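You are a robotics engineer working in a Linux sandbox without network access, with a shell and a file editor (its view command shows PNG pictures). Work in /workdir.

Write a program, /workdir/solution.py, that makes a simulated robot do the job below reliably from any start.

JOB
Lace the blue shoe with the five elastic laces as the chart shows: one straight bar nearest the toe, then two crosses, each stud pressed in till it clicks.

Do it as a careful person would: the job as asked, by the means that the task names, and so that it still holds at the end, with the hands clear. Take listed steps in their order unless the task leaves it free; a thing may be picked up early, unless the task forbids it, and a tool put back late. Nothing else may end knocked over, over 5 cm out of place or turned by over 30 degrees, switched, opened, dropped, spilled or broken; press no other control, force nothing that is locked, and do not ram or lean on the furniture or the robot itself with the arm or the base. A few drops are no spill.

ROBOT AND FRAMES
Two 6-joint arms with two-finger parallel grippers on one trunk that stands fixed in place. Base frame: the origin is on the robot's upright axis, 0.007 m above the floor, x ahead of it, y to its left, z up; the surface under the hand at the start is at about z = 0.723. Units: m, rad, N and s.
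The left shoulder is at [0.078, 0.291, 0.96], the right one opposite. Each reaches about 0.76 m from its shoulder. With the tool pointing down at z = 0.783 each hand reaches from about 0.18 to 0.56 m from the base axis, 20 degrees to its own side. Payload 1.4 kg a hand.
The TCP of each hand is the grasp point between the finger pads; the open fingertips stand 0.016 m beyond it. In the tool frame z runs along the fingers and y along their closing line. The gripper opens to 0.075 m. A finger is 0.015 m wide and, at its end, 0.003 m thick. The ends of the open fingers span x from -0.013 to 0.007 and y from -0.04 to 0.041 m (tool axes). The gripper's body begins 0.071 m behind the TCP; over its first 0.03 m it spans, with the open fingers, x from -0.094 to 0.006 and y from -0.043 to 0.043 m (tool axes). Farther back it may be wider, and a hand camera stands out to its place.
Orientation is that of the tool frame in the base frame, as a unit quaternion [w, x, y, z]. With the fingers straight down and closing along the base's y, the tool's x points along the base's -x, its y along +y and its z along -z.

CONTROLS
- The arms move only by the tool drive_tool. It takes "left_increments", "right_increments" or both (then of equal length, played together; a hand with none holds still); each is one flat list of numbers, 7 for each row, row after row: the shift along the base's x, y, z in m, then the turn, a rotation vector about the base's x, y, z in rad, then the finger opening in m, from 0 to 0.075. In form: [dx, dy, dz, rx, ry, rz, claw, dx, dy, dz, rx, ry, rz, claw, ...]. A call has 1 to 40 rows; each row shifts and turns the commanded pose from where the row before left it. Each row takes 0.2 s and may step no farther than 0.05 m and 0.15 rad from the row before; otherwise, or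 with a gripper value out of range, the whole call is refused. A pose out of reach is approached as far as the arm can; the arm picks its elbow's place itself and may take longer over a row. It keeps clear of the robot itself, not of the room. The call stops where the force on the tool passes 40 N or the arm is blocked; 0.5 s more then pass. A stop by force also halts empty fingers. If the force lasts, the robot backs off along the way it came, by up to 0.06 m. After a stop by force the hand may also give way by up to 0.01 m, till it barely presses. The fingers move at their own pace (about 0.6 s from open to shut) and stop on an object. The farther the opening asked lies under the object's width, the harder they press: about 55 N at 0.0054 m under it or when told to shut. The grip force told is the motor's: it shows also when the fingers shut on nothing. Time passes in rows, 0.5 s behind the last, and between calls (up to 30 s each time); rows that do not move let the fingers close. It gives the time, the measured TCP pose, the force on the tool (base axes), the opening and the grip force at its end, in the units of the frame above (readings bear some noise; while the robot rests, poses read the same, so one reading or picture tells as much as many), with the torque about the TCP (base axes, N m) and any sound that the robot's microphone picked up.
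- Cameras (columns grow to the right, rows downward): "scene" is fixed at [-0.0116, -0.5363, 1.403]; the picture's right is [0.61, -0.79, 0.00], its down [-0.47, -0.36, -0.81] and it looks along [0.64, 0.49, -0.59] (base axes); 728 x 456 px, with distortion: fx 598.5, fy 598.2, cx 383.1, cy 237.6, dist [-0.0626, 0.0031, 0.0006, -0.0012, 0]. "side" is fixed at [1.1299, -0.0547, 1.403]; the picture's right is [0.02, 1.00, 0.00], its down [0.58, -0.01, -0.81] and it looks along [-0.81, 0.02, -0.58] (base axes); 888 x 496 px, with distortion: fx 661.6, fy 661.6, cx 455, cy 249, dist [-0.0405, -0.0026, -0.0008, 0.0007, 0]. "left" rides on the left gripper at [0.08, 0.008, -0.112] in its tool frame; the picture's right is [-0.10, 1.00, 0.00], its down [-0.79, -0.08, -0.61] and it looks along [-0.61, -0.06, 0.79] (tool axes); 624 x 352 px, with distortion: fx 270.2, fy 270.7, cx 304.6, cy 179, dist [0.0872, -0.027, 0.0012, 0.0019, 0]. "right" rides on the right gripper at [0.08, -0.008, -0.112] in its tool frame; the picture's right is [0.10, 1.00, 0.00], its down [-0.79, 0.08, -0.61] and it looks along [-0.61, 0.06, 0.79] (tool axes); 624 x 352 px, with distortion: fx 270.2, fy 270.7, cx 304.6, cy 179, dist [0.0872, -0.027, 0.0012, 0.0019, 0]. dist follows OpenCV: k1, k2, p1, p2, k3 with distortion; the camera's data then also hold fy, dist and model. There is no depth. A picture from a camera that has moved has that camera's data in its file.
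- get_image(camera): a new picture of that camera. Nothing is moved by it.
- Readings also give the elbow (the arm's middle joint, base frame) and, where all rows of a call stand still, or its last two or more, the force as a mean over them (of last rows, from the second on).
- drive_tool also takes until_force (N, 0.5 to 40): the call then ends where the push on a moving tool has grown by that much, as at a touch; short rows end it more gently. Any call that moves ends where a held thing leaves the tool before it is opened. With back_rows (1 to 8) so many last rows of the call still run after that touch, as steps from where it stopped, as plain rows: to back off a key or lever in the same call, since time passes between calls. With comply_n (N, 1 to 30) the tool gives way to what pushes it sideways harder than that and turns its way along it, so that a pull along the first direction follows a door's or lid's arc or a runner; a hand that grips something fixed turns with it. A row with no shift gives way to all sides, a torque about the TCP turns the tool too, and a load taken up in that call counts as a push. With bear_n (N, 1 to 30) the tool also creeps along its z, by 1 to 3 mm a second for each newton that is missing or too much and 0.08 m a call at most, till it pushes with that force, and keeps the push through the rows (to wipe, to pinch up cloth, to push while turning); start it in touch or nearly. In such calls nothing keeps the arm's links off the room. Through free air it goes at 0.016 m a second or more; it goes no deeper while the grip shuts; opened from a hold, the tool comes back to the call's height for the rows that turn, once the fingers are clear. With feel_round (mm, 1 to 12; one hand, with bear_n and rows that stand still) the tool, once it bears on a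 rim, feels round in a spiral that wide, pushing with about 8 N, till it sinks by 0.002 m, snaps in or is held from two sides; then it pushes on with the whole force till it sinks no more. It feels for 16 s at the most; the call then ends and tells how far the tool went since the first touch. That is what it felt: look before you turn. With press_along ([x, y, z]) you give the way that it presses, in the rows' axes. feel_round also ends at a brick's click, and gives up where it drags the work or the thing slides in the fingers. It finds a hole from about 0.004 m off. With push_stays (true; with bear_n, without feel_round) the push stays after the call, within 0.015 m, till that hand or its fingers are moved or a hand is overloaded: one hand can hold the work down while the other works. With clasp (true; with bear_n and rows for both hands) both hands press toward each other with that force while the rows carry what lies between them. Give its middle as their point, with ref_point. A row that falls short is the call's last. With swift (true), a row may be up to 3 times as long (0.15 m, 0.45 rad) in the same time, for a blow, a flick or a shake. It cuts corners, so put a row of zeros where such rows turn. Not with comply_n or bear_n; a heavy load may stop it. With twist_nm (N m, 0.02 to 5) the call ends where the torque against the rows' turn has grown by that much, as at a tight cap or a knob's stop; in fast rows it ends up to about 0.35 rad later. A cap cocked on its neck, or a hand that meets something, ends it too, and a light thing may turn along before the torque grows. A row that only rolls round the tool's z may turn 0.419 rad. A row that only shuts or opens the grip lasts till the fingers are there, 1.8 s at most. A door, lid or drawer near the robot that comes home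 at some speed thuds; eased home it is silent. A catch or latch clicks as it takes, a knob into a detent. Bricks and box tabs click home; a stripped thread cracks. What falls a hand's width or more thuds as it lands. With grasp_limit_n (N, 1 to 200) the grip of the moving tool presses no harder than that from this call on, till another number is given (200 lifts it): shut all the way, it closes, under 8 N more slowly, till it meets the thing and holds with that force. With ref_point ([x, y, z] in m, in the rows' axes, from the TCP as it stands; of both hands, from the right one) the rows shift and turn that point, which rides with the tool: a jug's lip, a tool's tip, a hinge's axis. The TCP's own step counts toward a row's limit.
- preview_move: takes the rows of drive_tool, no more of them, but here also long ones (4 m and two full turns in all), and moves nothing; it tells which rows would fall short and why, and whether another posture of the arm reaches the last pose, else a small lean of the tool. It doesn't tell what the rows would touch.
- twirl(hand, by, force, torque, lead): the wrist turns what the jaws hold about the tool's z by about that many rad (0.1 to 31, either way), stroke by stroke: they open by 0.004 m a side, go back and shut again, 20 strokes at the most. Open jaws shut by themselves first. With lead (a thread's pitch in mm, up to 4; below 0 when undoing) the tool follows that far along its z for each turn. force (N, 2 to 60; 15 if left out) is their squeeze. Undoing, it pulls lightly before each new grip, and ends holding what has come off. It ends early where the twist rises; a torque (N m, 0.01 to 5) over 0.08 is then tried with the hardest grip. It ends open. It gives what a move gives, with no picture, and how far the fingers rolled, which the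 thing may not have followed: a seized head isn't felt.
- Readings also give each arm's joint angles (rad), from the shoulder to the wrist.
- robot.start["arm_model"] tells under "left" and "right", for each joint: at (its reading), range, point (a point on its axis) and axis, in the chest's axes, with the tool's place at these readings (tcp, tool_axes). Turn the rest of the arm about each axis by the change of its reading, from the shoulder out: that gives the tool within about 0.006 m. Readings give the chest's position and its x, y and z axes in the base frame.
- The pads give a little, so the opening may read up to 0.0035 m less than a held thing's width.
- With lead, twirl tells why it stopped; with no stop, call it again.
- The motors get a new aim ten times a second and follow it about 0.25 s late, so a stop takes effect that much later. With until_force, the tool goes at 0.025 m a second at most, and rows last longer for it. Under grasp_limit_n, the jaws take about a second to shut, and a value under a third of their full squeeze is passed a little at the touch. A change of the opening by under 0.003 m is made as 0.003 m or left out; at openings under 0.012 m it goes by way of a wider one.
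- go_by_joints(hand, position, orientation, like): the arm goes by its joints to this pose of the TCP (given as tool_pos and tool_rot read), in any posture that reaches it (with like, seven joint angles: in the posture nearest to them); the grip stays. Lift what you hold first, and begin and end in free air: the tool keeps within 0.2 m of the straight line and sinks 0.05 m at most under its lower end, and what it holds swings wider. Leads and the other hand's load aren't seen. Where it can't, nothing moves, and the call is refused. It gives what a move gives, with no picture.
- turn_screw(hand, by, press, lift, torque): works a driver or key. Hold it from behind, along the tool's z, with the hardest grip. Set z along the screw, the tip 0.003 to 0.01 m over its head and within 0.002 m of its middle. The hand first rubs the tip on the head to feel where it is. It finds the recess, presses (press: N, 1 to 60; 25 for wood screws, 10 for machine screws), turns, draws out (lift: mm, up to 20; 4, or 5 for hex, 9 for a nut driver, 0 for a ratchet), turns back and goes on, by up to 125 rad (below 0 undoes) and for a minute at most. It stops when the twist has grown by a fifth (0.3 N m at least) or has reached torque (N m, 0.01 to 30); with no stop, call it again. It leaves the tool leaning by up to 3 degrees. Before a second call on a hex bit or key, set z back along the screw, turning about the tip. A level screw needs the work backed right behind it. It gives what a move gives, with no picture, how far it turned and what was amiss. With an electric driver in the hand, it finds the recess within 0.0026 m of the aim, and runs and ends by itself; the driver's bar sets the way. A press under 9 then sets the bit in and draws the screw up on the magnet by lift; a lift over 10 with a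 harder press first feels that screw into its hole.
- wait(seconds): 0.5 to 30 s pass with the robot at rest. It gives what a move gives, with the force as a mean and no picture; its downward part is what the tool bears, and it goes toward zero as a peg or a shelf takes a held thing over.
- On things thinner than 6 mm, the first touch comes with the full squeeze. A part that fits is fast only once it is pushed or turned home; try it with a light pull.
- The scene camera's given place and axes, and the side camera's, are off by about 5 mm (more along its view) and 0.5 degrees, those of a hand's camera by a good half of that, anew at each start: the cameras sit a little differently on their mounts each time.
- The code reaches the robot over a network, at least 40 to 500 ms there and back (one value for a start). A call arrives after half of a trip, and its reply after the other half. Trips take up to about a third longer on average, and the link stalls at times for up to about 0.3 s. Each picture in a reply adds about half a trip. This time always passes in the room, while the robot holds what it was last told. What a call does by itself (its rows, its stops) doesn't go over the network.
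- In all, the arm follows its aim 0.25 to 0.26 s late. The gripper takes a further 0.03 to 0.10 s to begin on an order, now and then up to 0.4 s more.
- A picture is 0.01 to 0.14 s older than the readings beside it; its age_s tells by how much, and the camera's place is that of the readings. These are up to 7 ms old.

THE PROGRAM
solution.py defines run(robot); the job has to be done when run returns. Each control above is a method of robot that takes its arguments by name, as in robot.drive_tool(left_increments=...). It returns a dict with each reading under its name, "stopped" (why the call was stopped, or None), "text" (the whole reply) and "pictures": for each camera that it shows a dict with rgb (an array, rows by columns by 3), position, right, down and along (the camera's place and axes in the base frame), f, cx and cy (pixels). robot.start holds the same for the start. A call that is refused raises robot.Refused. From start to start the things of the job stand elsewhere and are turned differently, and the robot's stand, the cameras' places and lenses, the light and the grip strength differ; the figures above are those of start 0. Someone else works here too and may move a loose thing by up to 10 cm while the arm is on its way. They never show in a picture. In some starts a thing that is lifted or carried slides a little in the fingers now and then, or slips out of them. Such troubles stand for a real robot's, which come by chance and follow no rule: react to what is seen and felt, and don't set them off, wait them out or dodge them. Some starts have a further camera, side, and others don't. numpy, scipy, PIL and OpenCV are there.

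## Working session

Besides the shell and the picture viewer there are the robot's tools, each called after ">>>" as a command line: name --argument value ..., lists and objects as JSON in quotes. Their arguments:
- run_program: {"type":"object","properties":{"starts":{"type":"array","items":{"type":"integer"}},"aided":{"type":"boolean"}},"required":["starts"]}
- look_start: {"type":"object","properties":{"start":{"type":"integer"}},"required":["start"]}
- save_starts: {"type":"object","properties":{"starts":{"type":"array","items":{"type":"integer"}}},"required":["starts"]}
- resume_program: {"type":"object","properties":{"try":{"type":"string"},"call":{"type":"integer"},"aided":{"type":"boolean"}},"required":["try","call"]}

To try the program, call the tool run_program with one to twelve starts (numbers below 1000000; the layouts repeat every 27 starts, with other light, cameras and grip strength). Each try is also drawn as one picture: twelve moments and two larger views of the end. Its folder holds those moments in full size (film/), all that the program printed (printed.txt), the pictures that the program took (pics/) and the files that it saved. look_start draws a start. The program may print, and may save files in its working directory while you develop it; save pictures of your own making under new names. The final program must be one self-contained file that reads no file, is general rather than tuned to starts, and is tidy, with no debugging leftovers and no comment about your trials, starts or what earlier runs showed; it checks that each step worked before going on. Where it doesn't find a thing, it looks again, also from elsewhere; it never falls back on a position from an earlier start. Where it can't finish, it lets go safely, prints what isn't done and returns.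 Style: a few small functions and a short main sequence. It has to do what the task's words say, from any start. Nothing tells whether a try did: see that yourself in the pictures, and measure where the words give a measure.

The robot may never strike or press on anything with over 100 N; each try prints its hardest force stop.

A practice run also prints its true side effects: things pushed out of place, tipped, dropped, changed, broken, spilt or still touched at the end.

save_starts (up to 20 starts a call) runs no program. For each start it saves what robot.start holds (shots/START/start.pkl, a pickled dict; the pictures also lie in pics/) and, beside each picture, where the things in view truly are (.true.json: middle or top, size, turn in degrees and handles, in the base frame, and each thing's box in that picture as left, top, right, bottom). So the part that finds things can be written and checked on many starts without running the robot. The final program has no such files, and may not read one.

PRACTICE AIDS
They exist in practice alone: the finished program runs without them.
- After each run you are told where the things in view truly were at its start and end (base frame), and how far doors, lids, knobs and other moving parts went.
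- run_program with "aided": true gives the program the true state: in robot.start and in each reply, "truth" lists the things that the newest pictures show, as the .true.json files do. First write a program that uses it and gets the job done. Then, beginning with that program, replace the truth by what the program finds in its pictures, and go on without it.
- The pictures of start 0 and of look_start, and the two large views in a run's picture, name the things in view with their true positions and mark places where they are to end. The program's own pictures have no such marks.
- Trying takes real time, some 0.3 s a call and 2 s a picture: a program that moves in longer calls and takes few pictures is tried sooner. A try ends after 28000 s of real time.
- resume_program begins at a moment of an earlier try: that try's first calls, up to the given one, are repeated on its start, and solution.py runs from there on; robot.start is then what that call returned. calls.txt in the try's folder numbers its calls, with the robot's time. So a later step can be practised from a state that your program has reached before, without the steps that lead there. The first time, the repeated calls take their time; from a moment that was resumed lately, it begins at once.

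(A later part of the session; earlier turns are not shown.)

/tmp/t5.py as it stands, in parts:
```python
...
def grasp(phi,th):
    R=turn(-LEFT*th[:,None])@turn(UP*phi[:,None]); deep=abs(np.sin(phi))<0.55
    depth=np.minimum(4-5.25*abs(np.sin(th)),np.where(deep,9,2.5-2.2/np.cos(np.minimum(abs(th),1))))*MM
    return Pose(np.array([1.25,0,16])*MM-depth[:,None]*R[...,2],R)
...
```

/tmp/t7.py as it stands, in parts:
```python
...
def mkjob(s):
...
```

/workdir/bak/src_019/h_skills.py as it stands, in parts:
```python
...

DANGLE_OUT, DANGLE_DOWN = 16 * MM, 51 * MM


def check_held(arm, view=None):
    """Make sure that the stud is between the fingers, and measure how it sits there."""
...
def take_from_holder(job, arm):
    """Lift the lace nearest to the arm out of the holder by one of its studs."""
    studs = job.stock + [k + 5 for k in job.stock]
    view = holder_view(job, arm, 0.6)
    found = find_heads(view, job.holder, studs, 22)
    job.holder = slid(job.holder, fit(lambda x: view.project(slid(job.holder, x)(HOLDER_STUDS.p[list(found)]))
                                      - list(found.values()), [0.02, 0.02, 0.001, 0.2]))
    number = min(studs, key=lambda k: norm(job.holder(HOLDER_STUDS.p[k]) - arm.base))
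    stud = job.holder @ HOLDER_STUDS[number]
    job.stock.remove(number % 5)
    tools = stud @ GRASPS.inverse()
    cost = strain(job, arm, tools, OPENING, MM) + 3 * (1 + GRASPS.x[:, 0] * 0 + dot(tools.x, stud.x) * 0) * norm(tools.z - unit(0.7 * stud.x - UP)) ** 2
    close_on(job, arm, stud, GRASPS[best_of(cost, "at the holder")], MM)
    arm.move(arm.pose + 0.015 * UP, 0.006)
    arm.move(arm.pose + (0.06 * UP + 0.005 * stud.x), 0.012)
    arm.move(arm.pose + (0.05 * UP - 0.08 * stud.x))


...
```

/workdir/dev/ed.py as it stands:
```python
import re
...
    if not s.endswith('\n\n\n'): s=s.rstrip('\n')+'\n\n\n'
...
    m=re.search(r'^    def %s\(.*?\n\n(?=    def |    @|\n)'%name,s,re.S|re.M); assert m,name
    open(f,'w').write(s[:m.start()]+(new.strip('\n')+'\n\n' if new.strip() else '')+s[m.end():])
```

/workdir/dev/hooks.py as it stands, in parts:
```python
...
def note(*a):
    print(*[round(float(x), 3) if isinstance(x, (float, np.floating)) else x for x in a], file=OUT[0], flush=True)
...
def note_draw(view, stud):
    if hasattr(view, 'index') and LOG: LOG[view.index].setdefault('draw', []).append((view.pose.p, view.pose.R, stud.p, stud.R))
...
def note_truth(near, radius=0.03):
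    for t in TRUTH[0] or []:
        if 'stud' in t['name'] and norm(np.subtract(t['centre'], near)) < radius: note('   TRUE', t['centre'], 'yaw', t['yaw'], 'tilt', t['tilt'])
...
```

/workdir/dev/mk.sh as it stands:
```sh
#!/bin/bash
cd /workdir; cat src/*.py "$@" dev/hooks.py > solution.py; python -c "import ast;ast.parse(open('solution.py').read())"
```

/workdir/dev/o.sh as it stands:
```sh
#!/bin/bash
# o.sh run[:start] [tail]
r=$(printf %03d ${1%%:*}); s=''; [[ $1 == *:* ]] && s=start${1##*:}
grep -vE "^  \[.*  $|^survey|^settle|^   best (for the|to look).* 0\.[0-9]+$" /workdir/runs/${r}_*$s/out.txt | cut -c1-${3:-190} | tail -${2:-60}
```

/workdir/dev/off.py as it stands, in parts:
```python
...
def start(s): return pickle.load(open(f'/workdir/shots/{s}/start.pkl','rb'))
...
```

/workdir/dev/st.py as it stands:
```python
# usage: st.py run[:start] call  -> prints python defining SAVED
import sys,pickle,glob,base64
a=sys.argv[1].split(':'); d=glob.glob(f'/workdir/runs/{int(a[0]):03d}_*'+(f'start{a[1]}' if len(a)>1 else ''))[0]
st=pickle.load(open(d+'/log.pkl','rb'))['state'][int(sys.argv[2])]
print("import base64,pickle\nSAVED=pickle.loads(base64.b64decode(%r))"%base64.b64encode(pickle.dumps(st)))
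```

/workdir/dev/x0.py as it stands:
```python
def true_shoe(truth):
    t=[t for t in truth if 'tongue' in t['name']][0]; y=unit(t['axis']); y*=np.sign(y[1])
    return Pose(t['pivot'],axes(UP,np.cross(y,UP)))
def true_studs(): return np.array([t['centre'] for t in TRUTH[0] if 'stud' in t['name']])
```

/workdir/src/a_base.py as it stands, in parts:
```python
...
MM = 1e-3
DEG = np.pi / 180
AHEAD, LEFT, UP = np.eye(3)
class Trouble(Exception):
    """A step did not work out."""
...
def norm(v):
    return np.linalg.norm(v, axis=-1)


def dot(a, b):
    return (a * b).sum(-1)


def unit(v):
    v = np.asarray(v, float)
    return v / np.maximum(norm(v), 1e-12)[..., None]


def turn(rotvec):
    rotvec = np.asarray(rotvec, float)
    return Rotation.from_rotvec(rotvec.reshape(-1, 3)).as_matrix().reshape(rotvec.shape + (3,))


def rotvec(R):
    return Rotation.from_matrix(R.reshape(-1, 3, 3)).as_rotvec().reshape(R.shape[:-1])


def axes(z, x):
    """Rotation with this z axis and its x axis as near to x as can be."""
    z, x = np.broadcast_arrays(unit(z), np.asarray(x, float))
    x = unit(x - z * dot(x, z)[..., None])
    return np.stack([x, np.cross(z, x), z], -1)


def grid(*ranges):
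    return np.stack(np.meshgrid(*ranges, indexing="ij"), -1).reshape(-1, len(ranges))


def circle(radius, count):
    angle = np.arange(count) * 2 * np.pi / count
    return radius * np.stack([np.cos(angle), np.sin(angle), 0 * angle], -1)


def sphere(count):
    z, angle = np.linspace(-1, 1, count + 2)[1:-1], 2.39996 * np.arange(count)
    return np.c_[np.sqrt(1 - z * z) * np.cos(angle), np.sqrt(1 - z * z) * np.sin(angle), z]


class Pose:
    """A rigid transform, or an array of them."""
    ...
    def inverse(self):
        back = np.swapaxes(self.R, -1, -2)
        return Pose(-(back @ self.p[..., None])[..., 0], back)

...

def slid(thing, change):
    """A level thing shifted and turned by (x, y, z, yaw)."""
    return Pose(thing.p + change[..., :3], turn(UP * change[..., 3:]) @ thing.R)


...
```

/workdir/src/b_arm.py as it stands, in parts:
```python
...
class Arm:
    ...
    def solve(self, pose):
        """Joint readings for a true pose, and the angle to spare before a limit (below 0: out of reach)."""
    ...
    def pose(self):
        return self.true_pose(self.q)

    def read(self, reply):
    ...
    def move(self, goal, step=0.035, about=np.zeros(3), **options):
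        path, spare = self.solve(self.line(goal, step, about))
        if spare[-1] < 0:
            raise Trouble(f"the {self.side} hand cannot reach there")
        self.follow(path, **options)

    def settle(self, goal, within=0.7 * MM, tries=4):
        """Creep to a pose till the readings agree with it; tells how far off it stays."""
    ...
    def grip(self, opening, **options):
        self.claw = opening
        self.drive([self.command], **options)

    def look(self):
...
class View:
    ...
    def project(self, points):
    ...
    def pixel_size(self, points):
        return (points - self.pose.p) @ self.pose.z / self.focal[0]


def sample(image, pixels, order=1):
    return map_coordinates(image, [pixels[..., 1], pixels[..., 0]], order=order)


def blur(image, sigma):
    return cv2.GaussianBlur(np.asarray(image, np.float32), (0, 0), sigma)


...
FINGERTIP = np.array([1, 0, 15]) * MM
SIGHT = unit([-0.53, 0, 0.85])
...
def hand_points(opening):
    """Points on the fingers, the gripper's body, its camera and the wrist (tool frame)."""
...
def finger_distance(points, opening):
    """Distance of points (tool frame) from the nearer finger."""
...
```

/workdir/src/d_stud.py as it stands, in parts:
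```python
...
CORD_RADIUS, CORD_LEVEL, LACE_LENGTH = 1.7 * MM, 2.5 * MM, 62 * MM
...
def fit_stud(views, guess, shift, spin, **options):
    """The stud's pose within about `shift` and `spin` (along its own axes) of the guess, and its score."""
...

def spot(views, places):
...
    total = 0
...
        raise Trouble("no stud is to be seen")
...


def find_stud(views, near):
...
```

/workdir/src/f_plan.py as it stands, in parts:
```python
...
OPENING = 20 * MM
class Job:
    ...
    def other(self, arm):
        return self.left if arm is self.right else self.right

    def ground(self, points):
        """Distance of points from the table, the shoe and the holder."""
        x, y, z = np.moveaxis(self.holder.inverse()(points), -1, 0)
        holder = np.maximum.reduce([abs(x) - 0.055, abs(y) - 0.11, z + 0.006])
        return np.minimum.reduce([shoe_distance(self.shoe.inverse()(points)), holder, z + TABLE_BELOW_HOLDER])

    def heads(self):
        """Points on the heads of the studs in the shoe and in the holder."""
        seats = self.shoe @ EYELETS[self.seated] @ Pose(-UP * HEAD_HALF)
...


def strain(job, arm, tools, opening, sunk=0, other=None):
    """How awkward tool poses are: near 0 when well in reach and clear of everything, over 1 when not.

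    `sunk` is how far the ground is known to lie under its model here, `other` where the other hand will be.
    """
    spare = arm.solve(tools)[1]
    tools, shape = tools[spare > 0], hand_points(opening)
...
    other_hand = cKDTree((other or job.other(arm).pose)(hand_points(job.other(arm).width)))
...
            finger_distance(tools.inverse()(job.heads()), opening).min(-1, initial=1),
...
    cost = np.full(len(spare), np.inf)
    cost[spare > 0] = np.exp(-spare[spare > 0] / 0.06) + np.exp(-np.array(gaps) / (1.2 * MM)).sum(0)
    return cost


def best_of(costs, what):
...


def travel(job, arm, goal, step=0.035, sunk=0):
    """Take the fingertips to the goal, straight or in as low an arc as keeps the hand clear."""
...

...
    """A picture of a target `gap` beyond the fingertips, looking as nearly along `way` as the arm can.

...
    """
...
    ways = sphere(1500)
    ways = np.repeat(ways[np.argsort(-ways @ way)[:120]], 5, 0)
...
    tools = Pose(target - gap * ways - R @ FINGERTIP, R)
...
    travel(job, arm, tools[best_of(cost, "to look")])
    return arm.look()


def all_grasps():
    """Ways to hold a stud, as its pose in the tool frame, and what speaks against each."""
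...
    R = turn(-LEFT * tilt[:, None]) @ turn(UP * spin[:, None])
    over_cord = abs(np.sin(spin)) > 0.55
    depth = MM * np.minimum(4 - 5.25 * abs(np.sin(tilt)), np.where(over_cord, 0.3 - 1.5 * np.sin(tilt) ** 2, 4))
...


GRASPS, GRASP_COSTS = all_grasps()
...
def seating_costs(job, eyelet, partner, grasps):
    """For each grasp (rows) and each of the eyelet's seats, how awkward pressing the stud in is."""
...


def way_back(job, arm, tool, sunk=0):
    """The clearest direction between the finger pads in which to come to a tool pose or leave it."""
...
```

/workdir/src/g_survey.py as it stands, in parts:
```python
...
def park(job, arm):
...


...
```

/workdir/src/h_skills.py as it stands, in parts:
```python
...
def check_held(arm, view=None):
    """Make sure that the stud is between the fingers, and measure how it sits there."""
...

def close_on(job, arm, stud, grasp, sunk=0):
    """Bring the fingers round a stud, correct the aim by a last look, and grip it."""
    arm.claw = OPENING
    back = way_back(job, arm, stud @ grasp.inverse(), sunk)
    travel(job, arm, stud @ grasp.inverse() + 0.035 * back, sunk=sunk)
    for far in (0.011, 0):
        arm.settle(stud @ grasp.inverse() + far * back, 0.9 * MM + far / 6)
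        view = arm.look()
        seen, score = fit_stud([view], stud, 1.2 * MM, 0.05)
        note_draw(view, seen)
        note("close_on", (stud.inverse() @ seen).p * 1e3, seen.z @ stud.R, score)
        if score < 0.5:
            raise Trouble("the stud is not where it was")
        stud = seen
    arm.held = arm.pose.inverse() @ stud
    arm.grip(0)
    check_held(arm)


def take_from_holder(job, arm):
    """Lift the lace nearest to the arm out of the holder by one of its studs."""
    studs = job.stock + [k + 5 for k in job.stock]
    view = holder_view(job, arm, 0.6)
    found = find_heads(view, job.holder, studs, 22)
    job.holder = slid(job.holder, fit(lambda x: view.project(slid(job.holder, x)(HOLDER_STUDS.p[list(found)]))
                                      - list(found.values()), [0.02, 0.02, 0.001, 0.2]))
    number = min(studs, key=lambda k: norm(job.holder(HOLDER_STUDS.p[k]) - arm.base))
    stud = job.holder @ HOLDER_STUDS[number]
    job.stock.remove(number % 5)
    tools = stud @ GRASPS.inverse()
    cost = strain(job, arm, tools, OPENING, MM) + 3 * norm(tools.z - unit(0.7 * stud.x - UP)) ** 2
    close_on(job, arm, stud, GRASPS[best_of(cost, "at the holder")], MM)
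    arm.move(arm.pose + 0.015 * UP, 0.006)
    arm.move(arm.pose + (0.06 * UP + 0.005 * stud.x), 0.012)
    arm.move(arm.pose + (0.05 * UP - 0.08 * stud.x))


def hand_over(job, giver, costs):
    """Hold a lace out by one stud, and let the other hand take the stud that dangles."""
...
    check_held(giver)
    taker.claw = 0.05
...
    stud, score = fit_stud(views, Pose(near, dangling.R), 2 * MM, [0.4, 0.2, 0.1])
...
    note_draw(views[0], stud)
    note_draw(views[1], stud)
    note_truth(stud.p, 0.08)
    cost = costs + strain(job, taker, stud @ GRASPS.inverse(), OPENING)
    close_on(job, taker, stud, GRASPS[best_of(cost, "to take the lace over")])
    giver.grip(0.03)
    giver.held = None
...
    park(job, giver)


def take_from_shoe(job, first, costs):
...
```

```bash
cd /workdir && python - <<'E'
import re
def sub(f,a,b):
    s=open(f).read(); assert s.count(a)==1,(f,a,s.count(a)); open(f,'w').write(s.replace(a,b))
def func(f,name,new):
    s=open(f).read(); m=re.search(r'^def %s\(.*?(?=^\S|\Z)'%name,s,re.S|re.M); 
    m=re.search(r'^def %s\(.*?\n\n\n'%name,s,re.S|re.M); assert m,name
    open(f,'w').write(s[:m.start()]+(new.strip('\n')+'\n\n\n' if new.strip() else '')+s[m.end():])
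open('dev/ed.py','w').write('''import re
def sub(f,a,b):
    f='/workdir/src/'+f; s=open(f).read(); assert s.count(a)==1,(f,a,s.count(a)); open(f,'w').write(s.replace(a,b))
def func(f,name,new):
    f='/workdir/src/'+f; s=open(f).read()
    if not s.endswith('\\n\\n\\n'): s=s.rstrip('\\n')+'\\n\\n\\n'
    m=re.search(r'^def %s\\(.*?\\n\\n\\n'%name,s,re.S|re.M); assert m,name
    open(f,'w').write(s[:m.start()]+(new.strip('\\n')+'\\n\\n\\n' if new.strip() else '')+s[m.end():])
def meth(f,name,new):
    f='/workdir/src/'+f; s=open(f).read()
    m=re.search(r'^    def %s\\(.*?\\n\\n(?=    def |    @|\\n)'%name,s,re.S|re.M); assert m,name
    open(f,'w').write(s[:m.start()]+(new.strip('\\n')+'\\n\\n' if new.strip() else '')+s[m.end():])
''')
exec(open('dev/ed.py').read())
func('d_stud.py','spot','''
def spot(views, places):
    """Of these places, the one where the pictures most agree on an orange blob the size of a stud's head."""
    total = 0
    for view in views:
        r, g, b = np.moveaxis(blur(view.rgb, 1), -1, 0)
        image = np.clip(np.minimum(r - g, 2 * (g - b)) / (r + 30), 0, 1)
        pixels, size = view.project(places)[:, None], view.pixel_size(places)[:, None, None]
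        inner, outer = (np.sort(sample(image, pixels + circle(radius, 10)[:, :2] / size, 0), 1)
                        for radius in (4.5 * MM, 8.5 * MM))
        total = total + np.sqrt(np.maximum(inner[:, :6].mean(1) - outer[:, 3:8].mean(1), 0))
    note("spot", total.max() / len(views))
    if total.max() < 0.25 * len(views):
        raise Trouble("no stud is to be seen")
    return places[total > 0.98 * total.max()][0]
''')
sub('d_stud.py','return places[total > 0.98 * total.max()][0]','return places[total.argmax()]')
func('f_plan.py','strain','''
def strain(job, arm, tools, opening, sunk=0, other=None):
    """How awkward tool poses are: near 0 when well in reach and clear of everything, over 1 when not.

    `sunk` is how far the ground is known to lie under its model here, `other` where the other hand will be.
    """
    spare = arm.solve(tools)[1]
    tools, shape = tools[spare > 0], hand_points(opening)
    points, from_tips = tools(shape), norm(shape - FINGERTIP)
    other_hand = cKDTree((other or job.other(arm).pose)(hand_points(job.other(arm).width)))
    gaps = [(job.ground(points) + sunk - 0.06 * from_tips).min(-1),
            finger_distance(tools.inverse()(job.heads()), opening).min(-1, initial=1),
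            (other_hand.query(points, distance_upper_bound=0.1)[0] - 0.02 - 0.15 * from_tips).min(-1) / 6]
    cost = np.full(len(spare), np.inf)
    cost[spare > 0] = np.exp(-spare[spare > 0] / 0.06) + np.exp(-np.array(gaps) / (1.2 * MM)).sum(0)
    return cost
''')
func('f_plan.py','peek','''
def peek(job, arm, target, way, gap, roll=0, side=None):
    """A picture of a target `gap` beyond the fingertips, looking as nearly along `way` as the arm can.

    The camera keeps to the given side of the hand, or else to the side of the arm's base turned by `roll`.
    """
    if side is None:
        side = turn(UP * roll) @ unit((arm.base - target) * [1, 1, 0]) - UP
    ways = sphere(1500)
    ways = np.repeat(ways[np.argsort(-ways @ way)[:120]], 5, 0)
    rolls = np.tile([-1, -0.5, 0, 0.5, 1], 120)
    R = axes(ways, side) @ turn(UP * rolls[:, None]) @ axes(SIGHT, AHEAD).T
    tools = Pose(target - gap * ways - R @ FINGERTIP, R)
    cost = strain(job, arm, tools, arm.claw, -8 * MM) + 10 * (1 - ways @ unit(way)) + 0.2 * rolls ** 2
    travel(job, arm, tools[best_of(cost, "to look")])
    return arm.look()
''')
func('f_plan.py','all_grasps','''
def all_grasps():
    """Ways to hold a stud, as its pose in the tool frame, and what speaks against each."""
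    spin, tilt = grid(np.arange(0, 360, 15) * DEG, np.r_[-50:75:5, 75:300:20] * DEG).T
    R = turn(-LEFT * tilt[:, None]) @ turn(UP * spin[:, None])
    over_cord = abs(np.sin(spin)) > 0.55
    depth = MM * np.minimum(4 - 5.25 * abs(np.sin(tilt)), np.where(over_cord, 0.3 - 1.5 * np.sin(tilt) ** 2, 4))
    inward = np.where(tilt[:, None] < 73 * DEG, depth[:, None] * R[..., 2], 2 * MM * UP)
    return Pose(FINGERTIP + UP * MM - inward, R), 0.15 * over_cord + 0.4 * np.sin(tilt) ** 2
''')
func('h_skills.py','hand_over','''
def hand_over(job, giver, costs):
    """Hold a lace out by one stud, and let the other hand take the stud that dangles."""
    taker = job.other(giver)
    peg = unit(0.4 * AHEAD + taker.sign * LEFT)
    dangling = Pose([0.42, 0.04 * taker.sign, 0.89], axes(peg, UP))
    tools = dangling @ GRASPS.inverse()
    tool = tools[best_of(costs + strain(job, taker, tools, OPENING, other=Pose()), "to take the lace over")]
    bends = np.vstack([circle(bend, 12) for bend in (0.1, 0.6, 1.1, 1.5)]) @ axes(UP, peg).T
    uppers = Pose(dangling.p - 0.01 * np.cross(UP, bends) + UP * (LACE_LENGTH - 0.004 * norm(bends)[:, None] ** 2),
                  turn(bends) @ axes(peg, -UP)) @ giver.held.inverse()
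    cost = strain(job, giver, uppers, 0.03, other=tool) + 0.5 * (1 + uppers.z @ tool.z)
    travel(job, giver, uppers[best_of(cost, "to hold the lace out")])
    check_held(giver)
    taker.claw = 0.05
    views = [peek(job, taker, dangling.p, turn(UP * swing) @ tool.R @ SIGHT, 0.06, side=tool.x) for swing in (-0.5, 0.5)]
    near = spot(views, dangling.p + grid(*[np.arange(-0.03, 0.03, 0.0015)] * 3))
    stud, score = fit_stud(views, Pose(near, dangling.R), 2 * MM, [0.4, 0.2, 0.1])
    note("dangling", (stud.p - dangling.p) * 1e3, stud.z @ dangling.R, stud.x, score)
    note_draw(views[0], stud)
    note_draw(views[1], stud)
    note_truth(stud.p, 0.08)
    cost = costs + strain(job, taker, stud @ GRASPS.inverse(), OPENING)
    close_on(job, taker, stud, GRASPS[best_of(cost, "to take the lace over")])
    giver.grip(0.03)
    giver.held = None
    giver.move(giver.pose + -0.04 * giver.pose.z)
    park(job, giver)
''')
sub('h_skills.py','DANGLE_OUT, DANGLE_DOWN = 16 * MM, 51 * MM\n\n\n','')
sub('h_skills.py',' 3 * (1 + GRASPS.x[:, 0] * 0 + dot(tools.x, stud.x) * 0) * norm',' 3 * norm')
meth('b_arm.py','swing','')
E
cat > /tmp/t9.py <<'E'
__name__='x'; exec(open('/tmp/t7.py').read())
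def gname(g): 
    th=np.arctan2(-g.z[0],g.z[2]); R=turn(LEFT*th)@g.R; return 'phi %d th %d'%(round(np.arctan2(R[1,0],R[0,0])/DEG),round(th/DEG))
for s in (6,2,4):
    job=mkjob(s); job.left.width=job.right.width=0.01
    job.left.q=job.left.solve(Pose([0.3,0.3,0.95],axes([0.4,0,-1],-AHEAD)))[0]
    held=Pose([0,0,0.016],axes([0.5,0,0.86],-AHEAD))
    for e,p,seated in ((0,5,[]),(2,6,[0,5]),(7,1,[0,5,2,6]),(4,8,[0,1,2,5,6,7]),(9,3,[0,1,2,4,5,6,7,8])):
        job.seated=seated; t=time.time(); costs=seating_costs(job,e,p,GRASPS).min(1)+GRASP_COSTS; t=time.time()-t
        out=[]
        for a in (0,0.4,0.8):
            giver,taker=job.left,job.right
            peg = unit(a * AHEAD + taker.sign * LEFT)
            dangling = Pose([0.42, 0.04 * taker.sign, 0.89], axes(peg, UP))
            tools = dangling @ GRASPS.inverse()
            c=costs + strain(job, taker, tools, OPENING, other=Pose()); k=c.argmin(); tool=tools[k]
            bends = np.vstack([circle(bend, 12) for bend in (0.1, 0.6, 1.1, 1.5)]) @ axes(UP, peg).T
            U = Pose(dangling.p - 0.01 * np.cross(UP, bends) + UP * (LACE_LENGTH - 0.004 * norm(bends)[:, None] ** 2), turn(bends) @ axes(peg, -UP)); uppers=U@ held.inverse()
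            cost = strain(job, giver, uppers, 0.03, other=tool) + 0.5 * (1 + uppers.z @ tool.z); j=cost.argmin()
            out.append(f"a={a} {gname(GRASPS[k])} {c[k]:.2f} bend {j} {cost[j]:.2f} {(dangling.p-U.p[j])@(U.x[j]*[1,1,0]):.3f}")
        print(s,e,round(t,1),gname(GRASPS[costs.argmin()]),costs.min().round(2),'|',' | '.join(out))
E
python /tmp/t9.py
```

```text
6 0 1.6 phi 0 th 10 0.1 | a=0 phi 75 th -15 0.23 bend 39 0.35 0.015 | a=0.4 phi 135 th 5 0.18 bend 39 0.46 0.015 | a=0.8 phi 135 th 10 0.18 bend 40 0.54 0.015
6 2 1.6 phi 0 th 10 0.05 | a=0 phi 75 th -15 0.21 bend 39 0.35 0.015 | a=0.4 phi 150 th 5 0.09 bend 39 0.49 0.015 | a=0.8 phi 150 th 10 0.10 bend 40 0.69 0.015
6 7 1.7 phi -30 th 0 0.15 | a=0 phi -120 th 25 0.38 bend 39 0.56 0.015 | a=0.4 phi -120 th 25 0.38 bend 39 0.65 0.015 | a=0.8 phi -105 th 25 0.35 bend 40 1.08 0.015
6 4 1.5 phi -75 th 0 0.18 | a=0 phi 75 th -15 0.26 bend 39 0.35 0.015 | a=0.4 phi 135 th 5 0.20 bend 39 0.46 0.015 | a=0.8 phi 135 th 10 0.21 bend 40 0.54 0.015
6 9 1.6 phi -45 th -5 0.18 | a=0 phi -135 th 10 0.66 bend 39 0.44 0.015 | a=0.4 phi -75 th -20 0.62 bend 40 0.43 0.015 | a=0.8 phi -135 th 15 0.66 bend 27 20.30 0.010
2 0 2.1 phi -165 th -10 0.1 | a=0 phi -135 th 20 0.22 bend 39 1.12 0.015 | a=0.4 phi 135 th 5 0.18 bend 39 0.46 0.015 | a=0.8 phi 135 th 10 0.18 bend 40 0.54 0.015
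2 2 2.1 phi 0 th 10 0.05 | a=0 phi -165 th 20 0.14 bend 39 2.91 0.015 | a=0.4 phi 150 th 10 0.10 bend 39 0.57 0.015 | a=0.8 phi 150 th 10 0.10 bend 40 0.69 0.015
2 7 2.2 phi -30 th 0 0.15 | a=0 phi -120 th 25 0.38 bend 39 0.56 0.015 | a=0.4 phi -120 th 25 0.38 bend 39 0.65 0.015 | a=0.8 phi -105 th 30 0.35 bend 40 1.10 0.015
2 4 2.2 phi 75 th 0 0.16 | a=0 phi 60 th -25 0.29 bend 39 0.43 0.015 | a=0.4 phi 135 th 5 0.19 bend 39 0.46 0.015 | a=0.8 phi 135 th 10 0.20 bend 40 0.54 0.015
2 9 1.7 phi -45 th -20 0.26 | a=0 phi -135 th 35 0.84 bend 39 3.94 0.015 | a=0.4 phi -75 th -20 0.71 bend 40 0.43 0.015 | a=0.8 phi -75 th -25 0.77 bend 40 0.42 0.015
4 0 2.2 phi 0 th 10 0.1 | a=0 phi 75 th -15 0.23 bend 39 0.35 0.015 | a=0.4 phi 135 th 5 0.18 bend 39 0.46 0.015 | a=0.8 phi 135 th 10 0.18 bend 40 0.54 0.015
4 2 1.8 phi 0 th 10 0.05 | a=0 phi 75 th -15 0.21 bend 39 0.35 0.015 | a=0.4 phi 150 th 5 0.09 bend 39 0.49 0.015 | a=0.8 phi 150 th 10 0.10 bend 40 0.69 0.015
4 7 1.6 phi -30 th 0 0.15 | a=0 phi -120 th 25 0.38 bend 39 0.56 0.015 | a=0.4 phi -120 th 25 0.38 bend 39 0.65 0.015 | a=0.8 phi -105 th 30 0.34 bend 40 1.10 0.015
4 4 1.5 phi 75 th 0 0.16 | a=0 phi 75 th -15 0.27 bend 39 0.35 0.015 | a=0.4 phi 135 th 5 0.19 bend 39 0.46 0.015 | a=0.8 phi 135 th 10 0.20 bend 40 0.54 0.015
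4 9 1.6 phi -60 th 0 0.18 | a=0 phi -135 th 10 0.66 bend 39 0.44 0.015 | a=0.4 phi -75 th -20 0.63 bend 40 0.43 0.015 | a=0.8 phi -105 th 35 0.65 bend 40 1.38 0.015
```

```bash
cd /workdir && python dev/st.py 19 36 > /tmp/st.py; dev/mk.sh /tmp/st.py; sed -n 34,38p runs/019_start1/calls.txt | cut -c1-150
```

```text
34 102.5 s drive_tool
35 102.6 s get_image
36 107.9 s drive_tool
37 112.7 s drive_tool
38 112.8 s get_image
```

>>> resume_program --try "019_start1" --call 36 --aided true

```text
start 1: the program ran to its end; ended at 169 s after 32 calls; force stops 0; side effects: elastic b is still touched; picture: runs/020_start1/film.png
truly, at the start (base frame, m): orange elastic lace middle [0.642, 0.134, 0.744]; lace stud middle [0.613, 0.146, 0.744], turned -112.0 degrees; lace stud middle [0.671, 0.122, 0.744], turned 68.0 degrees; orange elastic lace middle [0.626, 0.095, 0.744]; lace stud middle [0.597, 0.107, 0.744], turned -112.0 degrees; lace stud middle [0.655, 0.083, 0.744], turned 68.0 degrees; orange elastic lace middle [0.61, 0.056, 0.744]; lace stud middle [0.582, 0.068, 0.744], turned -112.0 degrees; lace stud middle [0.639, 0.045, 0.744], turned 68.0 degrees; orange elastic lace middle [0.594, 0.017, 0.744]; lace stud middle [0.566, 0.029, 0.744], turned -112.0 degrees; lace stud middle [0.623, 0.006, 0.744], turned 68.0 degrees; orange elastic lace middle [0.579, -0.021, 0.744]; lace stud middle [0.55, -0.01, 0.744], turned -112.0 degrees; lace stud middle [0.607, -0.033, 0.744], turned 68.0 degrees; blue shoe tongue middle [0.504, -0.329, 0.828], turned to -6.5 degrees (shut -43.0, open 0.0)
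truly, at the end (base frame, m): orange elastic lace middle [0.642, 0.134, 0.744]; lace stud middle [0.614, 0.146, 0.744], turned -112.0 degrees; lace stud middle [0.671, 0.122, 0.744], turned 68.0 degrees; orange elastic lace middle [0.626, 0.095, 0.744]; lace stud middle [0.598, 0.107, 0.744], turned -112.0 degrees; lace stud middle [0.655, 0.083, 0.744], turned 68.0 degrees; orange elastic lace middle [0.425, 0.06, 0.874]; lace stud middle [0.426, 0.061, 0.846], turned 114.0 degrees; lace stud middle [0.417, 0.055, 0.88], turned -21.0 degrees; orange elastic lace middle [0.595, 0.017, 0.744]; lace stud middle [0.566, 0.029, 0.744], turned -112.0 degrees; lace stud middle [0.623, 0.006, 0.744], turned 68.0 degrees; orange elastic lace middle [0.579, -0.022, 0.744]; lace stud middle [0.55, -0.01, 0.744], turned -112.0 degrees; lace stud middle [0.607, -0.033, 0.744], turned 68.0 degrees; lace holder middle [0.611, 0.056, 0.734], turned -112.0 degrees
truly, parts that move: blue shoe tongue turns from -43 (shut) to 0 (open) degrees: -6.5 at the start, -6.5 to -6.5 on the way, -6.5 at the end
 1113, in run
    lace(job, first, second)
    ~~~~^^^^^^^^^^^^^^^^^^^^
  File "solution.py", line 1089, in lace
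    hand_over(job, job.left, seating_costs(job, first, second, GRASPS).min(1) + GRASP_COSTS)
    ~~~~~~~~~^^^^^^^^^^^^^^^^^^^^^^^^^^^^^^^^^^^^^^^^^^^^^^^^^^^^^^^^^^^^^^^^^^^^^^^^^^^^^^^
  File "solution.py", line 1000, in hand_over
    giver.move(giver.pose + -0.04 * giver.pose.z)
    ~~~~~~~~~~^^^^^^^^^^^^^^^^^^^^^^^^^^^^^^^^^^^
  File "solution.py", line 266, in move
    raise Trouble(f"the {self.side} hand cannot reach there")
<run_path>.Trouble: the left hand cannot reach there
```

```bash
cd /workdir && dev/o.sh 20 50 | head -34; grep settle runs/020_start1/out.txt | cut -c1-40 | tail -8; python dev/show.py 20 'hand_over|check_held' full 2
```

```text
   best at the holder 0.238
close_on [ 0.11 -1.26 -0.67] [ 0.06 -0.01  1.  ] 0.976
close_on [0.8  0.6  0.51] [0.08 0.   1.  ] 0.927
held [-0.98 -0.15 16.46] [ 0.47 -0.    0.88] 0.43 was [-0.83 -0.6  16.2 ] [ 0.5  -0.01  0.86]
   best to take the lace over 0.17
   best to hold the lace out 1.27
held [-0.77  0.11 16.64] [0.68 0.01 0.74] 0.533 was [-0.98 -0.   16.46] [ 0.47 -0.    0.88]
spot 0.465
dangling [ -9.16   1.25 -25.48] [ 0.05 -0.09  0.99] [ 0.02 -0.06  1.  ] 0.648
   TRUE [0.418, 0.063, 0.934] yaw 160.0 tilt 14
   TRUE [0.414, 0.052, 0.88] yaw -19.0 tilt 96
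   best to take the lace over 0.231
close_on [-0.85 -0.5   2.11] [0.04 0.01 1.  ] 0.979
close_on [0.09 2.57 1.44] [0.04 0.05 1.  ] 1.018
held [-2.47 -0.12 17.39] [-0.33 -0.02  0.94] 0.397 was [-2.36 -0.11 17.3 ] [-0.24 -0.    0.97]
Traceback (most recent call last):
  File "solution.py", line 1163, in run
    try: _run(Spy(robot))
         ~~~~^^^^^^^^^^^^
  File "solution.py", line 1113, in run
    lace(job, first, second)
    ~~~~^^^^^^^^^^^^^^^^^^^^
  File "solution.py", line 1089, in lace
    hand_over(job, job.left, seating_costs(job, first, second, GRASPS).min(1) + GRASP_COSTS)
    ~~~~~~~~~^^^^^^^^^^^^^^^^^^^^^^^^^^^^^^^^^^^^^^^^^^^^^^^^^^^^^^^^^^^^^^^^^^^^^^^^^^^^^^^
  File "solution.py", line 1000, in hand_over
    giver.move(giver.pose + -0.04 * giver.pose.z)
    ~~~~~~~~~~^^^^^^^^^^^^^^^^^^^^^^^^^^^^^^^^^^^
  File "solution.py", line 266, in move
    raise Trouble(f"the {self.side} hand cannot reach there")
<run_path>.Trouble: the left hand cannot reach there

settle [0.16 0.04 1.77] [ 0.01  7.46 -8.
settle [ 1.09 -0.35 -0.32] [ 0.31 -0.14 
settle [ 0.84 -0.01 -0.14] [ 0.28  0.1  
settle [-0.78  0.91 -0.77] [ -1.35  -1.5
settle [-0.87  0.79  0.37] [ 0.56 -3.18 
settle [ 1.04  0.41 -0.28] [ 1.1  -0.33 
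settle [ 1.26 -1.17 -0.23] [-0.37  5.62 
settle [ 1.26 -1.54 -0.47] [-0.72  1.55 
7
```

View /workdir/v/a.jpg

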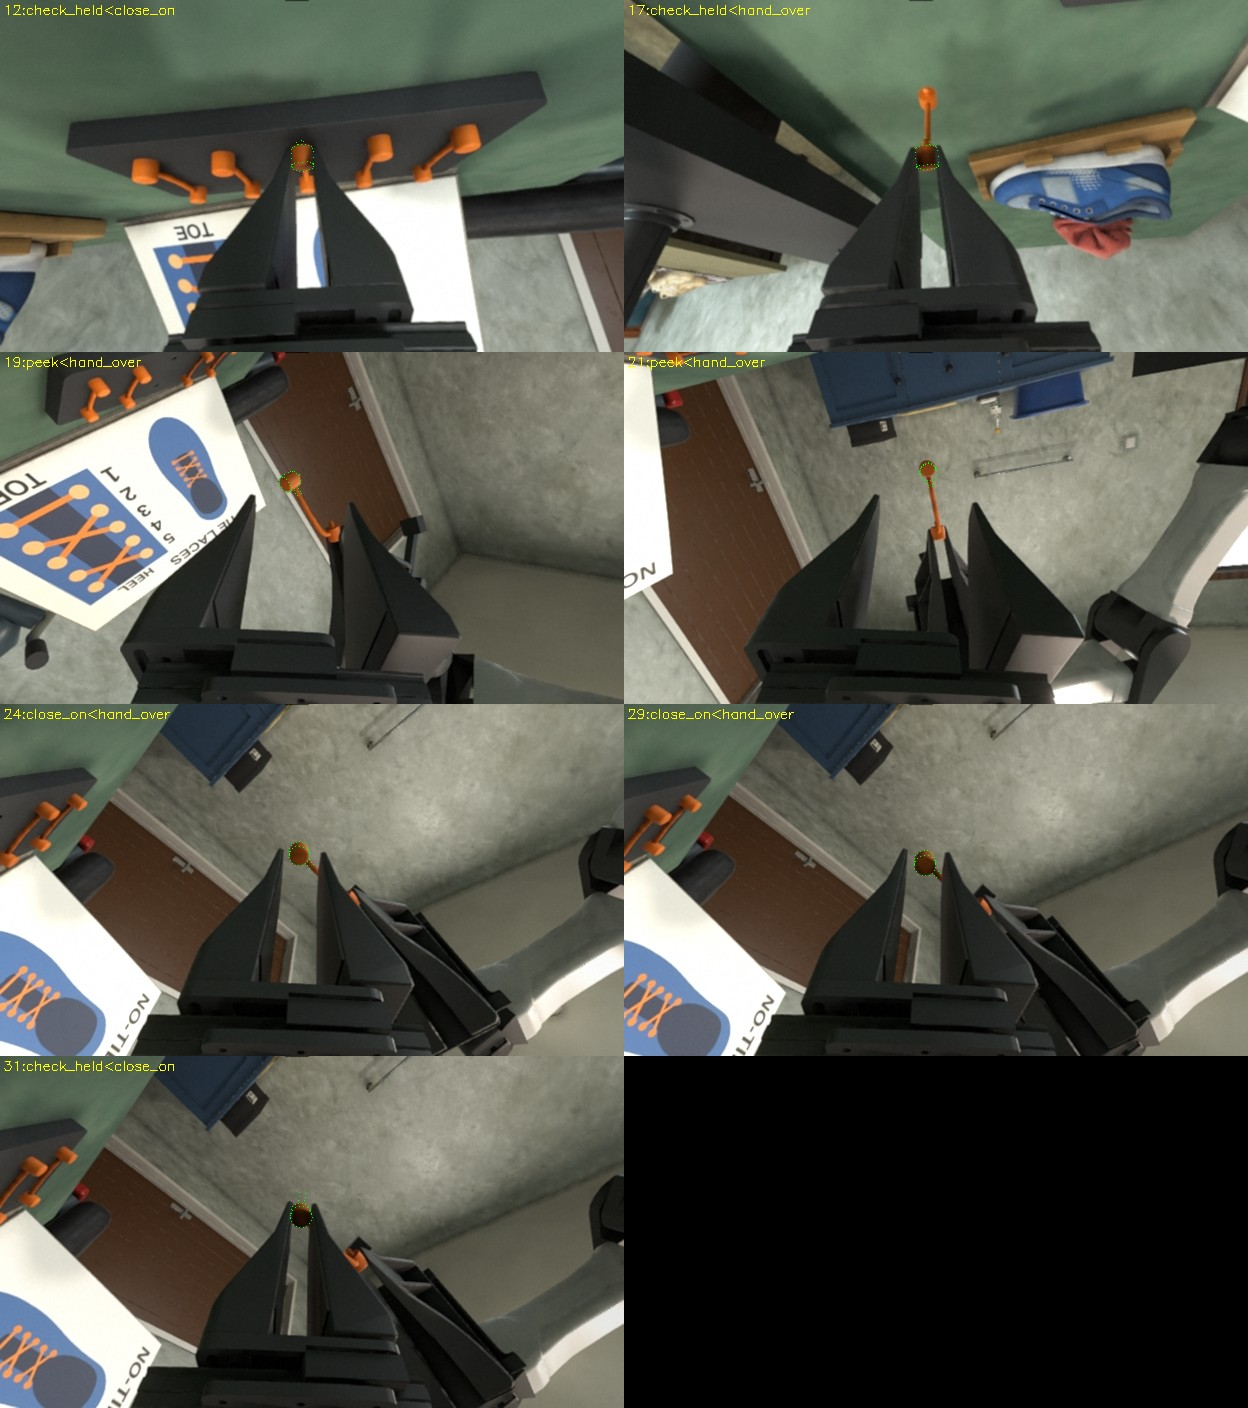

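```bash
cd /workdir && python dev/show.py 20 'hand_over|check_held' edge 4; cat > /tmp/t9.py <<'E'
__name__='x'; exec(open('/tmp/t7.py').read())
job=mkjob(6); job.left.width=job.right.width=0.01
job.left.q=job.left.solve(Pose([0.3,0.3,0.95],axes([0.4,0,-1],-AHEAD)))[0]
held=Pose([0,0,0.016],axes([0.5,0,0.86],-AHEAD)); C=[]
for e,p,seated in ((0,5,[]),(2,6,[0,5]),(7,1,[0,5,2,6]),(4,8,[0,1,2,5,6,7]),(9,3,[0,1,2,4,5,6,7,8])):
    job.seated=seated; C.append(seating_costs(job,e,p,GRASPS).min(1)+GRASP_COSTS)
res=[]
for a,x,y,z in grid([0,0.3,0.6],[0.34,0.40,0.46],[0,0.06,0.12],[0.86,0.88]):
    out=[];tot=0
    giver,taker=job.left,job.right
    peg = unit(a * AHEAD + taker.sign * LEFT)
    dangling = Pose([x,y,z], axes(peg, UP))
    tools = dangling @ GRASPS.inverse(); S=strain(job, taker, tools, OPENING, other=Pose())
    for costs in C:
        c=costs + S; k=c.argmin(); tool=tools[k]
        bends = np.vstack([circle(bend, 12) for bend in (0.1, 0.6, 1.1, 1.5)]) @ axes(UP, peg).T
        U = Pose(dangling.p - 0.01 * np.cross(UP, bends) + UP * (LACE_LENGTH - 0.004 * norm(bends)[:, None] ** 2), turn(bends) @ axes(peg, -UP)); uppers=U@ held.inverse()
        cost = strain(job, giver, uppers, 0.03, other=tool) + 0.5 * (1 + uppers.z @ tool.z); j=cost.argmin()
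        out.append(f"{gname(GRASPS[k])} {c[k]:.2f} b{j} {cost[j]:.2f} sp {giver.solve(uppers[j])[1]:.2f}"); tot+=c[k]+cost[j]
    res.append((tot,a,x,y,z,' | '.join(out)))
for r in sorted(res)[:10]: print(np.round(r[:5],2),r[5])
E
python /tmp/t9.py
```

```text
7
[2.7  0.   0.46 0.12 0.88] phi 75 th -10 0.19 b39 0.34 sp 0.34 | phi 150 th -5 0.12 b39 0.29 sp 0.34 | phi -75 th 0 0.22 b39 0.31 sp 0.34 | phi -75 th 0 0.24 b39 0.31 sp 0.34 | phi -75 th 0 0.35 b39 0.31 sp 0.34
[2.93 0.   0.46 0.12 0.86] phi 75 th -10 0.19 b39 0.34 sp 0.42 | phi 75 th -10 0.18 b39 0.34 sp 0.42 | phi -75 th 0 0.28 b39 0.31 sp 0.42 | phi 75 th -10 0.24 b39 0.34 sp 0.42 | phi -75 th 0 0.41 b39 0.31 sp 0.42
[3.   0.   0.4  0.12 0.88] phi 75 th -5 0.18 b39 0.32 sp 0.46 | phi 150 th 0 0.13 b39 0.34 sp 0.46 | phi -75 th -5 0.37 b39 0.32 sp 0.46 | phi 75 th -10 0.25 b39 0.34 sp 0.46 | phi -75 th -5 0.43 b39 0.32 sp 0.46
[3.04 0.3  0.46 0.12 0.86] phi 135 th 5 0.17 b39 0.41 sp 0.20 | phi 150 th 5 0.09 b39 0.44 sp 0.20 | phi -75 th -10 0.26 b39 0.37 sp 0.20 | phi 135 th 5 0.20 b39 0.41 sp 0.20 | phi -75 th -10 0.32 b39 0.37 sp 0.20
[3.1  0.3  0.4  0.12 0.88] phi 135 th 5 0.17 b39 0.38 sp 0.28 | phi 150 th 5 0.09 b39 0.41 sp 0.28 | phi -75 th -15 0.33 b39 0.36 sp 0.28 | phi 135 th 5 0.20 b39 0.38 sp 0.28 | phi -75 th -15 0.41 b39 0.36 sp 0.28
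[3.29 0.   0.46 0.06 0.88] phi 75 th -15 0.21 b39 0.35 sp 0.35 | phi 75 th -15 0.20 b39 0.35 sp 0.35 | phi -105 th 10 0.33 b39 0.35 sp 0.35 | phi 75 th -15 0.25 b39 0.35 sp 0.35 | phi -90 th 0 0.57 b39 0.31 sp 0.35
[3.36 0.   0.4  0.12 0.86] phi 75 th -5 0.20 b39 0.32 sp 0.54 | phi 150 th 0 0.14 b39 0.34 sp 0.54 | phi -120 th 25 0.38 b39 0.56 sp 0.54 | phi 135 th 0 0.26 b39 0.33 sp 0.54 | phi -75 th -10 0.50 b39 0.34 sp 0.54
[3.46 0.3  0.46 0.12 0.88] phi 90 th 0 0.17 b39 0.45 sp 0.12 | phi 150 th 5 0.09 b39 0.55 sp 0.12 | phi -75 th -10 0.25 b40 0.46 sp 0.65 | phi 135 th 5 0.20 b39 0.52 sp 0.12 | phi -75 th -10 0.31 b40 0.46 sp 0.65
[3.48 0.3  0.4  0.12 0.86] phi 135 th 5 0.17 b39 0.38 sp 0.36 | phi 150 th 5 0.09 b39 0.41 sp 0.36 | phi -120 th 25 0.38 b39 0.56 sp 0.36 | phi 135 th 5 0.20 b39 0.38 sp 0.36 | phi -75 th -20 0.54 b39 0.37 sp 0.36
[3.55 0.3  0.46 0.06 0.86] phi 135 th 5 0.18 b39 0.41 sp 0.20 | phi 150 th 5 0.09 b39 0.44 sp 0.20 | phi -120 th 25 0.38 b39 0.59 sp 0.20 | phi 135 th 5 0.21 b39 0.41 sp 0.20 | phi -75 th -15 0.46 b39 0.38 sp 0.20
```

View /workdir/v/a.jpg

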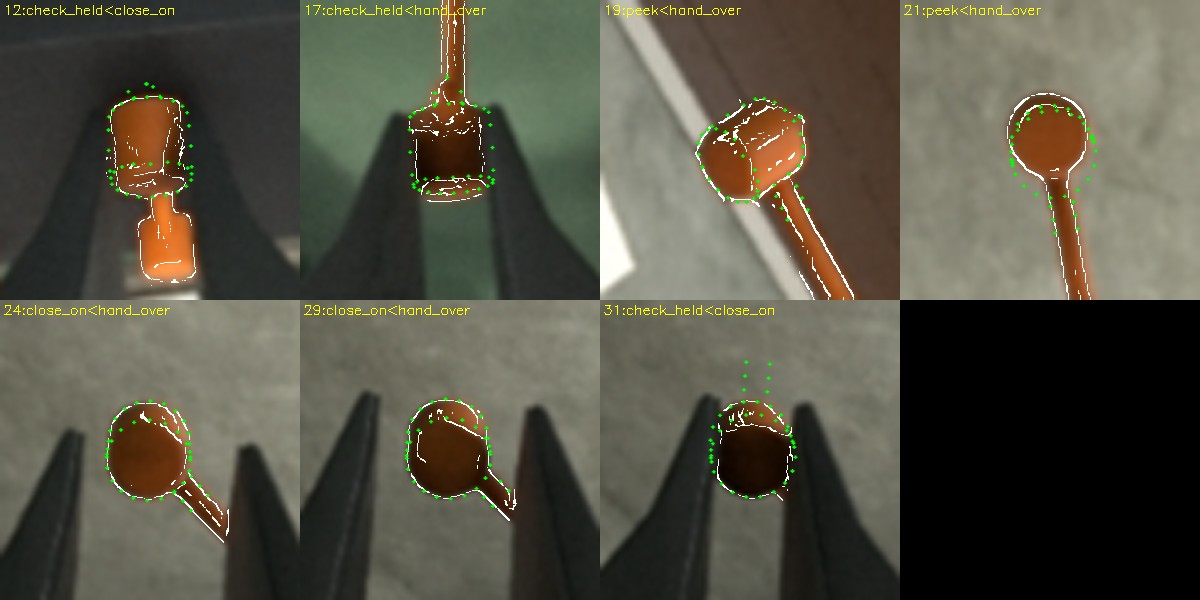

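```bash
cd /workdir && python - <<'E'
exec(open('dev/ed.py').read())
sub('a_base.py','def slid(','''def meeting(points, ways):
    """The place nearest to lines through these points along these unit ways."""
    across = np.eye(3) - ways[:, :, None] * ways[:, None]
    return np.linalg.solve(across.sum(0), (across @ points[..., None]).sum(0))[:, 0]


def slid(''')
func('h_skills.py','close_on','''
def close_on(job, arm, stud, grasp, sunk=0):
    """Bring the fingers round a stud, correct the aim by looking on the way, and grip it."""
    arm.claw = OPENING
    back = way_back(job, arm, stud @ grasp.inverse(), sunk)
    travel(job, arm, stud @ grasp.inverse() + 0.035 * back, sunk=sunk)
    for far in (0.011, 0, 0, 0):
        arm.settle(stud @ grasp.inverse() + far * back, 0.9 * MM + far / 4, 2)
        view = arm.look()
        seen, score = fit_stud([view], stud, 1.2 * MM, 0.04)
        note_draw(view, seen)
        note("close_on", (seen.p - stud.p) @ view.pose.R * 1e3, seen.z @ stud.R, score)
        if score < 0.5:
            raise Trouble("the stud is not where it was")
        sight = unit(seen.p - view.pose.p)
        stud = seen + 0.8 * sight * dot(stud.p - seen.p, sight)
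        if norm((arm.pose.inverse() @ stud).p - grasp.p) < 1.3 * MM:
            break
    arm.held = arm.pose.inverse() @ stud
    note("grasp", grasp.p * 1e3, grasp.z, grasp.x)
    arm.grip(0)
    check_held(arm)
''')
func('h_skills.py','hand_over','''
def hold_out(job, giver, dangling, tool):
    """Hold the lace so that its free stud dangles in this pose, clear of the other hand at `tool`."""
    bends = np.vstack([circle(bend, 12) for bend in (0.1, 0.6, 1.1, 1.5)])
    places = dangling.p - 0.01 * np.cross(UP, bends) + UP * (LACE_LENGTH - 0.004 * norm(bends)[:, None] ** 2)
    tools = Pose(places, turn(bends) @ axes(dangling.z, -UP)) @ giver.held.inverse()
    cost = strain(job, giver, tools, 0.03, other=tool) + 0.5 * (1 + tools.z @ tool.z)
    travel(job, giver, tools[best_of(cost, "to hold the lace out")])


def find_dangling(job, arm, dangling, tool):
    """The pose of the dangling stud, from two views on either side of the hand's way to it."""
    arm.claw, views = 0.05, []
    for side in (-1, 1):
        steps = side * np.linspace(0, 0.05, 6)[:, None] * unit(np.cross(UP, tool.R @ SIGHT))
        tools = tool + (steps - 0.05 * tool.z)
        travel(job, arm, tools[best_of(strain(job, arm, tools, arm.claw) - 25 * norm(steps), "to look")])
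        views.append(arm.look())
    near = spot(views, dangling.p + grid(*[np.arange(-0.036, 0.036, 0.0015)] * 3))
    studs = [fit_stud([view], Pose(near, dangling.R), 2 * MM, [0.25, 0.1, 0.05])[0] for view in views]
    places = np.array([stud.p for stud in studs])
    note_draw(views[0], studs[0])
    note_draw(views[1], studs[1])
    note("dangling", (places - dangling.p).ravel() * 1e3, studs[0].z, studs[1].z)
    return Pose(meeting(places, unit(places - [view.pose.p for view in views])), axes(studs[0].z + studs[1].z, UP))


def hand_over(job, giver, costs):
    """Hold a lace out by one stud, and let the other hand take the stud that dangles."""
    taker = job.other(giver)
    dangling = Pose([0.43, 0.12 * taker.sign, job.holder.p[2] + 0.14], axes(taker.sign * LEFT, UP))
    tools = dangling @ GRASPS.inverse()
    tool = tools[best_of(costs + strain(job, taker, tools, OPENING, other=Pose()), "to take the lace over")]
    hold_out(job, giver, dangling, tool)
    check_held(giver)
    stud = find_dangling(job, taker, dangling, tool)
    note("dangling", (stud.p - dangling.p) * 1e3)
    note_truth(stud.p, 0.08)
    tools = stud @ GRASPS.inverse()
    cost = costs + strain(job, taker, tools, OPENING) + 0.2 * norm(rotvec(tools.R @ tool.R.T)) ** 2
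    close_on(job, taker, stud, GRASPS[best_of(cost, "to take the lace over")])
    giver.grip(0.03)
    giver.held = None
    park(job, giver)
''')
E
dev/mk.sh /tmp/st.py
```

```text
(no output)
```

>>> resume_program --try "019_start1" --call 36 --aided true

```text
start 1: the program ran to its end; ended at 161 s after 30 calls; force stops 0; side effects: elastic b is still touched; picture: runs/021_start1/film.png
truly, at the start (base frame, m): orange elastic lace middle [0.642, 0.134, 0.744]; lace stud middle [0.613, 0.146, 0.744], turned -112.0 degrees; lace stud middle [0.671, 0.122, 0.744], turned 68.0 degrees; orange elastic lace middle [0.626, 0.095, 0.744]; lace stud middle [0.597, 0.107, 0.744], turned -112.0 degrees; lace stud middle [0.655, 0.083, 0.744], turned 68.0 degrees; orange elastic lace middle [0.61, 0.056, 0.744]; lace stud middle [0.582, 0.068, 0.744], turned -112.0 degrees; lace stud middle [0.639, 0.045, 0.744], turned 68.0 degrees; orange elastic lace middle [0.594, 0.017, 0.744]; lace stud middle [0.566, 0.029, 0.744], turned -112.0 degrees; lace stud middle [0.623, 0.006, 0.744], turned 68.0 degrees; orange elastic lace middle [0.579, -0.021, 0.744]; lace stud middle [0.55, -0.01, 0.744], turned -112.0 degrees; lace stud middle [0.607, -0.033, 0.744], turned 68.0 degrees; blue shoe tongue middle [0.504, -0.329, 0.828], turned to -6.5 degrees (shut -43.0, open 0.0)
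truly, at the end (base frame, m): orange elastic lace middle [0.642, 0.134, 0.744]; lace stud middle [0.613, 0.146, 0.744], turned -112.0 degrees; lace stud middle [0.671, 0.122, 0.744], turned 68.0 degrees; orange elastic lace middle [0.626, 0.095, 0.744]; lace stud middle [0.597, 0.107, 0.744], turned -112.0 degrees; lace stud middle [0.655, 0.083, 0.744], turned 68.0 degrees; orange elastic lace middle [0.423, 0.143, 0.884]; lace stud middle [0.423, 0.149, 0.857], turned 172.0 degrees; lace stud middle [0.422, 0.132, 0.89], turned 1.0 degrees; orange elastic lace middle [0.594, 0.017, 0.744]; lace stud middle [0.566, 0.029, 0.744], turned -112.0 degrees; lace stud middle [0.623, 0.006, 0.744], turned 68.0 degrees; orange elastic lace middle [0.579, -0.021, 0.744]; lace stud middle [0.55, -0.01, 0.744], turned -112.0 degrees; lace stud middle [0.607, -0.033, 0.744], turned 68.0 degrees; lace holder middle [0.61, 0.056, 0.734], turned -112.0 degrees
truly, parts that move: blue shoe tongue turns from -43 (shut) to 0 (open) degrees: -6.5 at the start, -6.5 to -6.5 on the way, -6.5 at the end
^^^^^^^^^^^^^^^^^^^^
  File "solution.py", line 1115, in lace
    hand_over(job, job.left, seating_costs(job, first, second, GRASPS).min(1) + GRASP_COSTS)
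    ~~~~~~~~~^^^^^^^^^^^^^^^^^^^^^^^^^^^^^^^^^^^^^^^^^^^^^^^^^^^^^^^^^^^^^^^^^^^^^^^^^^^^^^^
  File "solution.py", line 1025, in hand_over
    giver.grip(0.03)
    ~~~~~~~~~~^^^^^^
  File "solution.py", line 286, in grip
    self.drive([self.command], **options)
    ~~~~~~~~~~^^^^^^^^^^^^^^^^^^^^^^^^^^^
  File "solution.py", line 228, in drive
    raise Trouble(f"the {self.side} arm was stopped")
<run_path>.Trouble: the left arm was stopped
```

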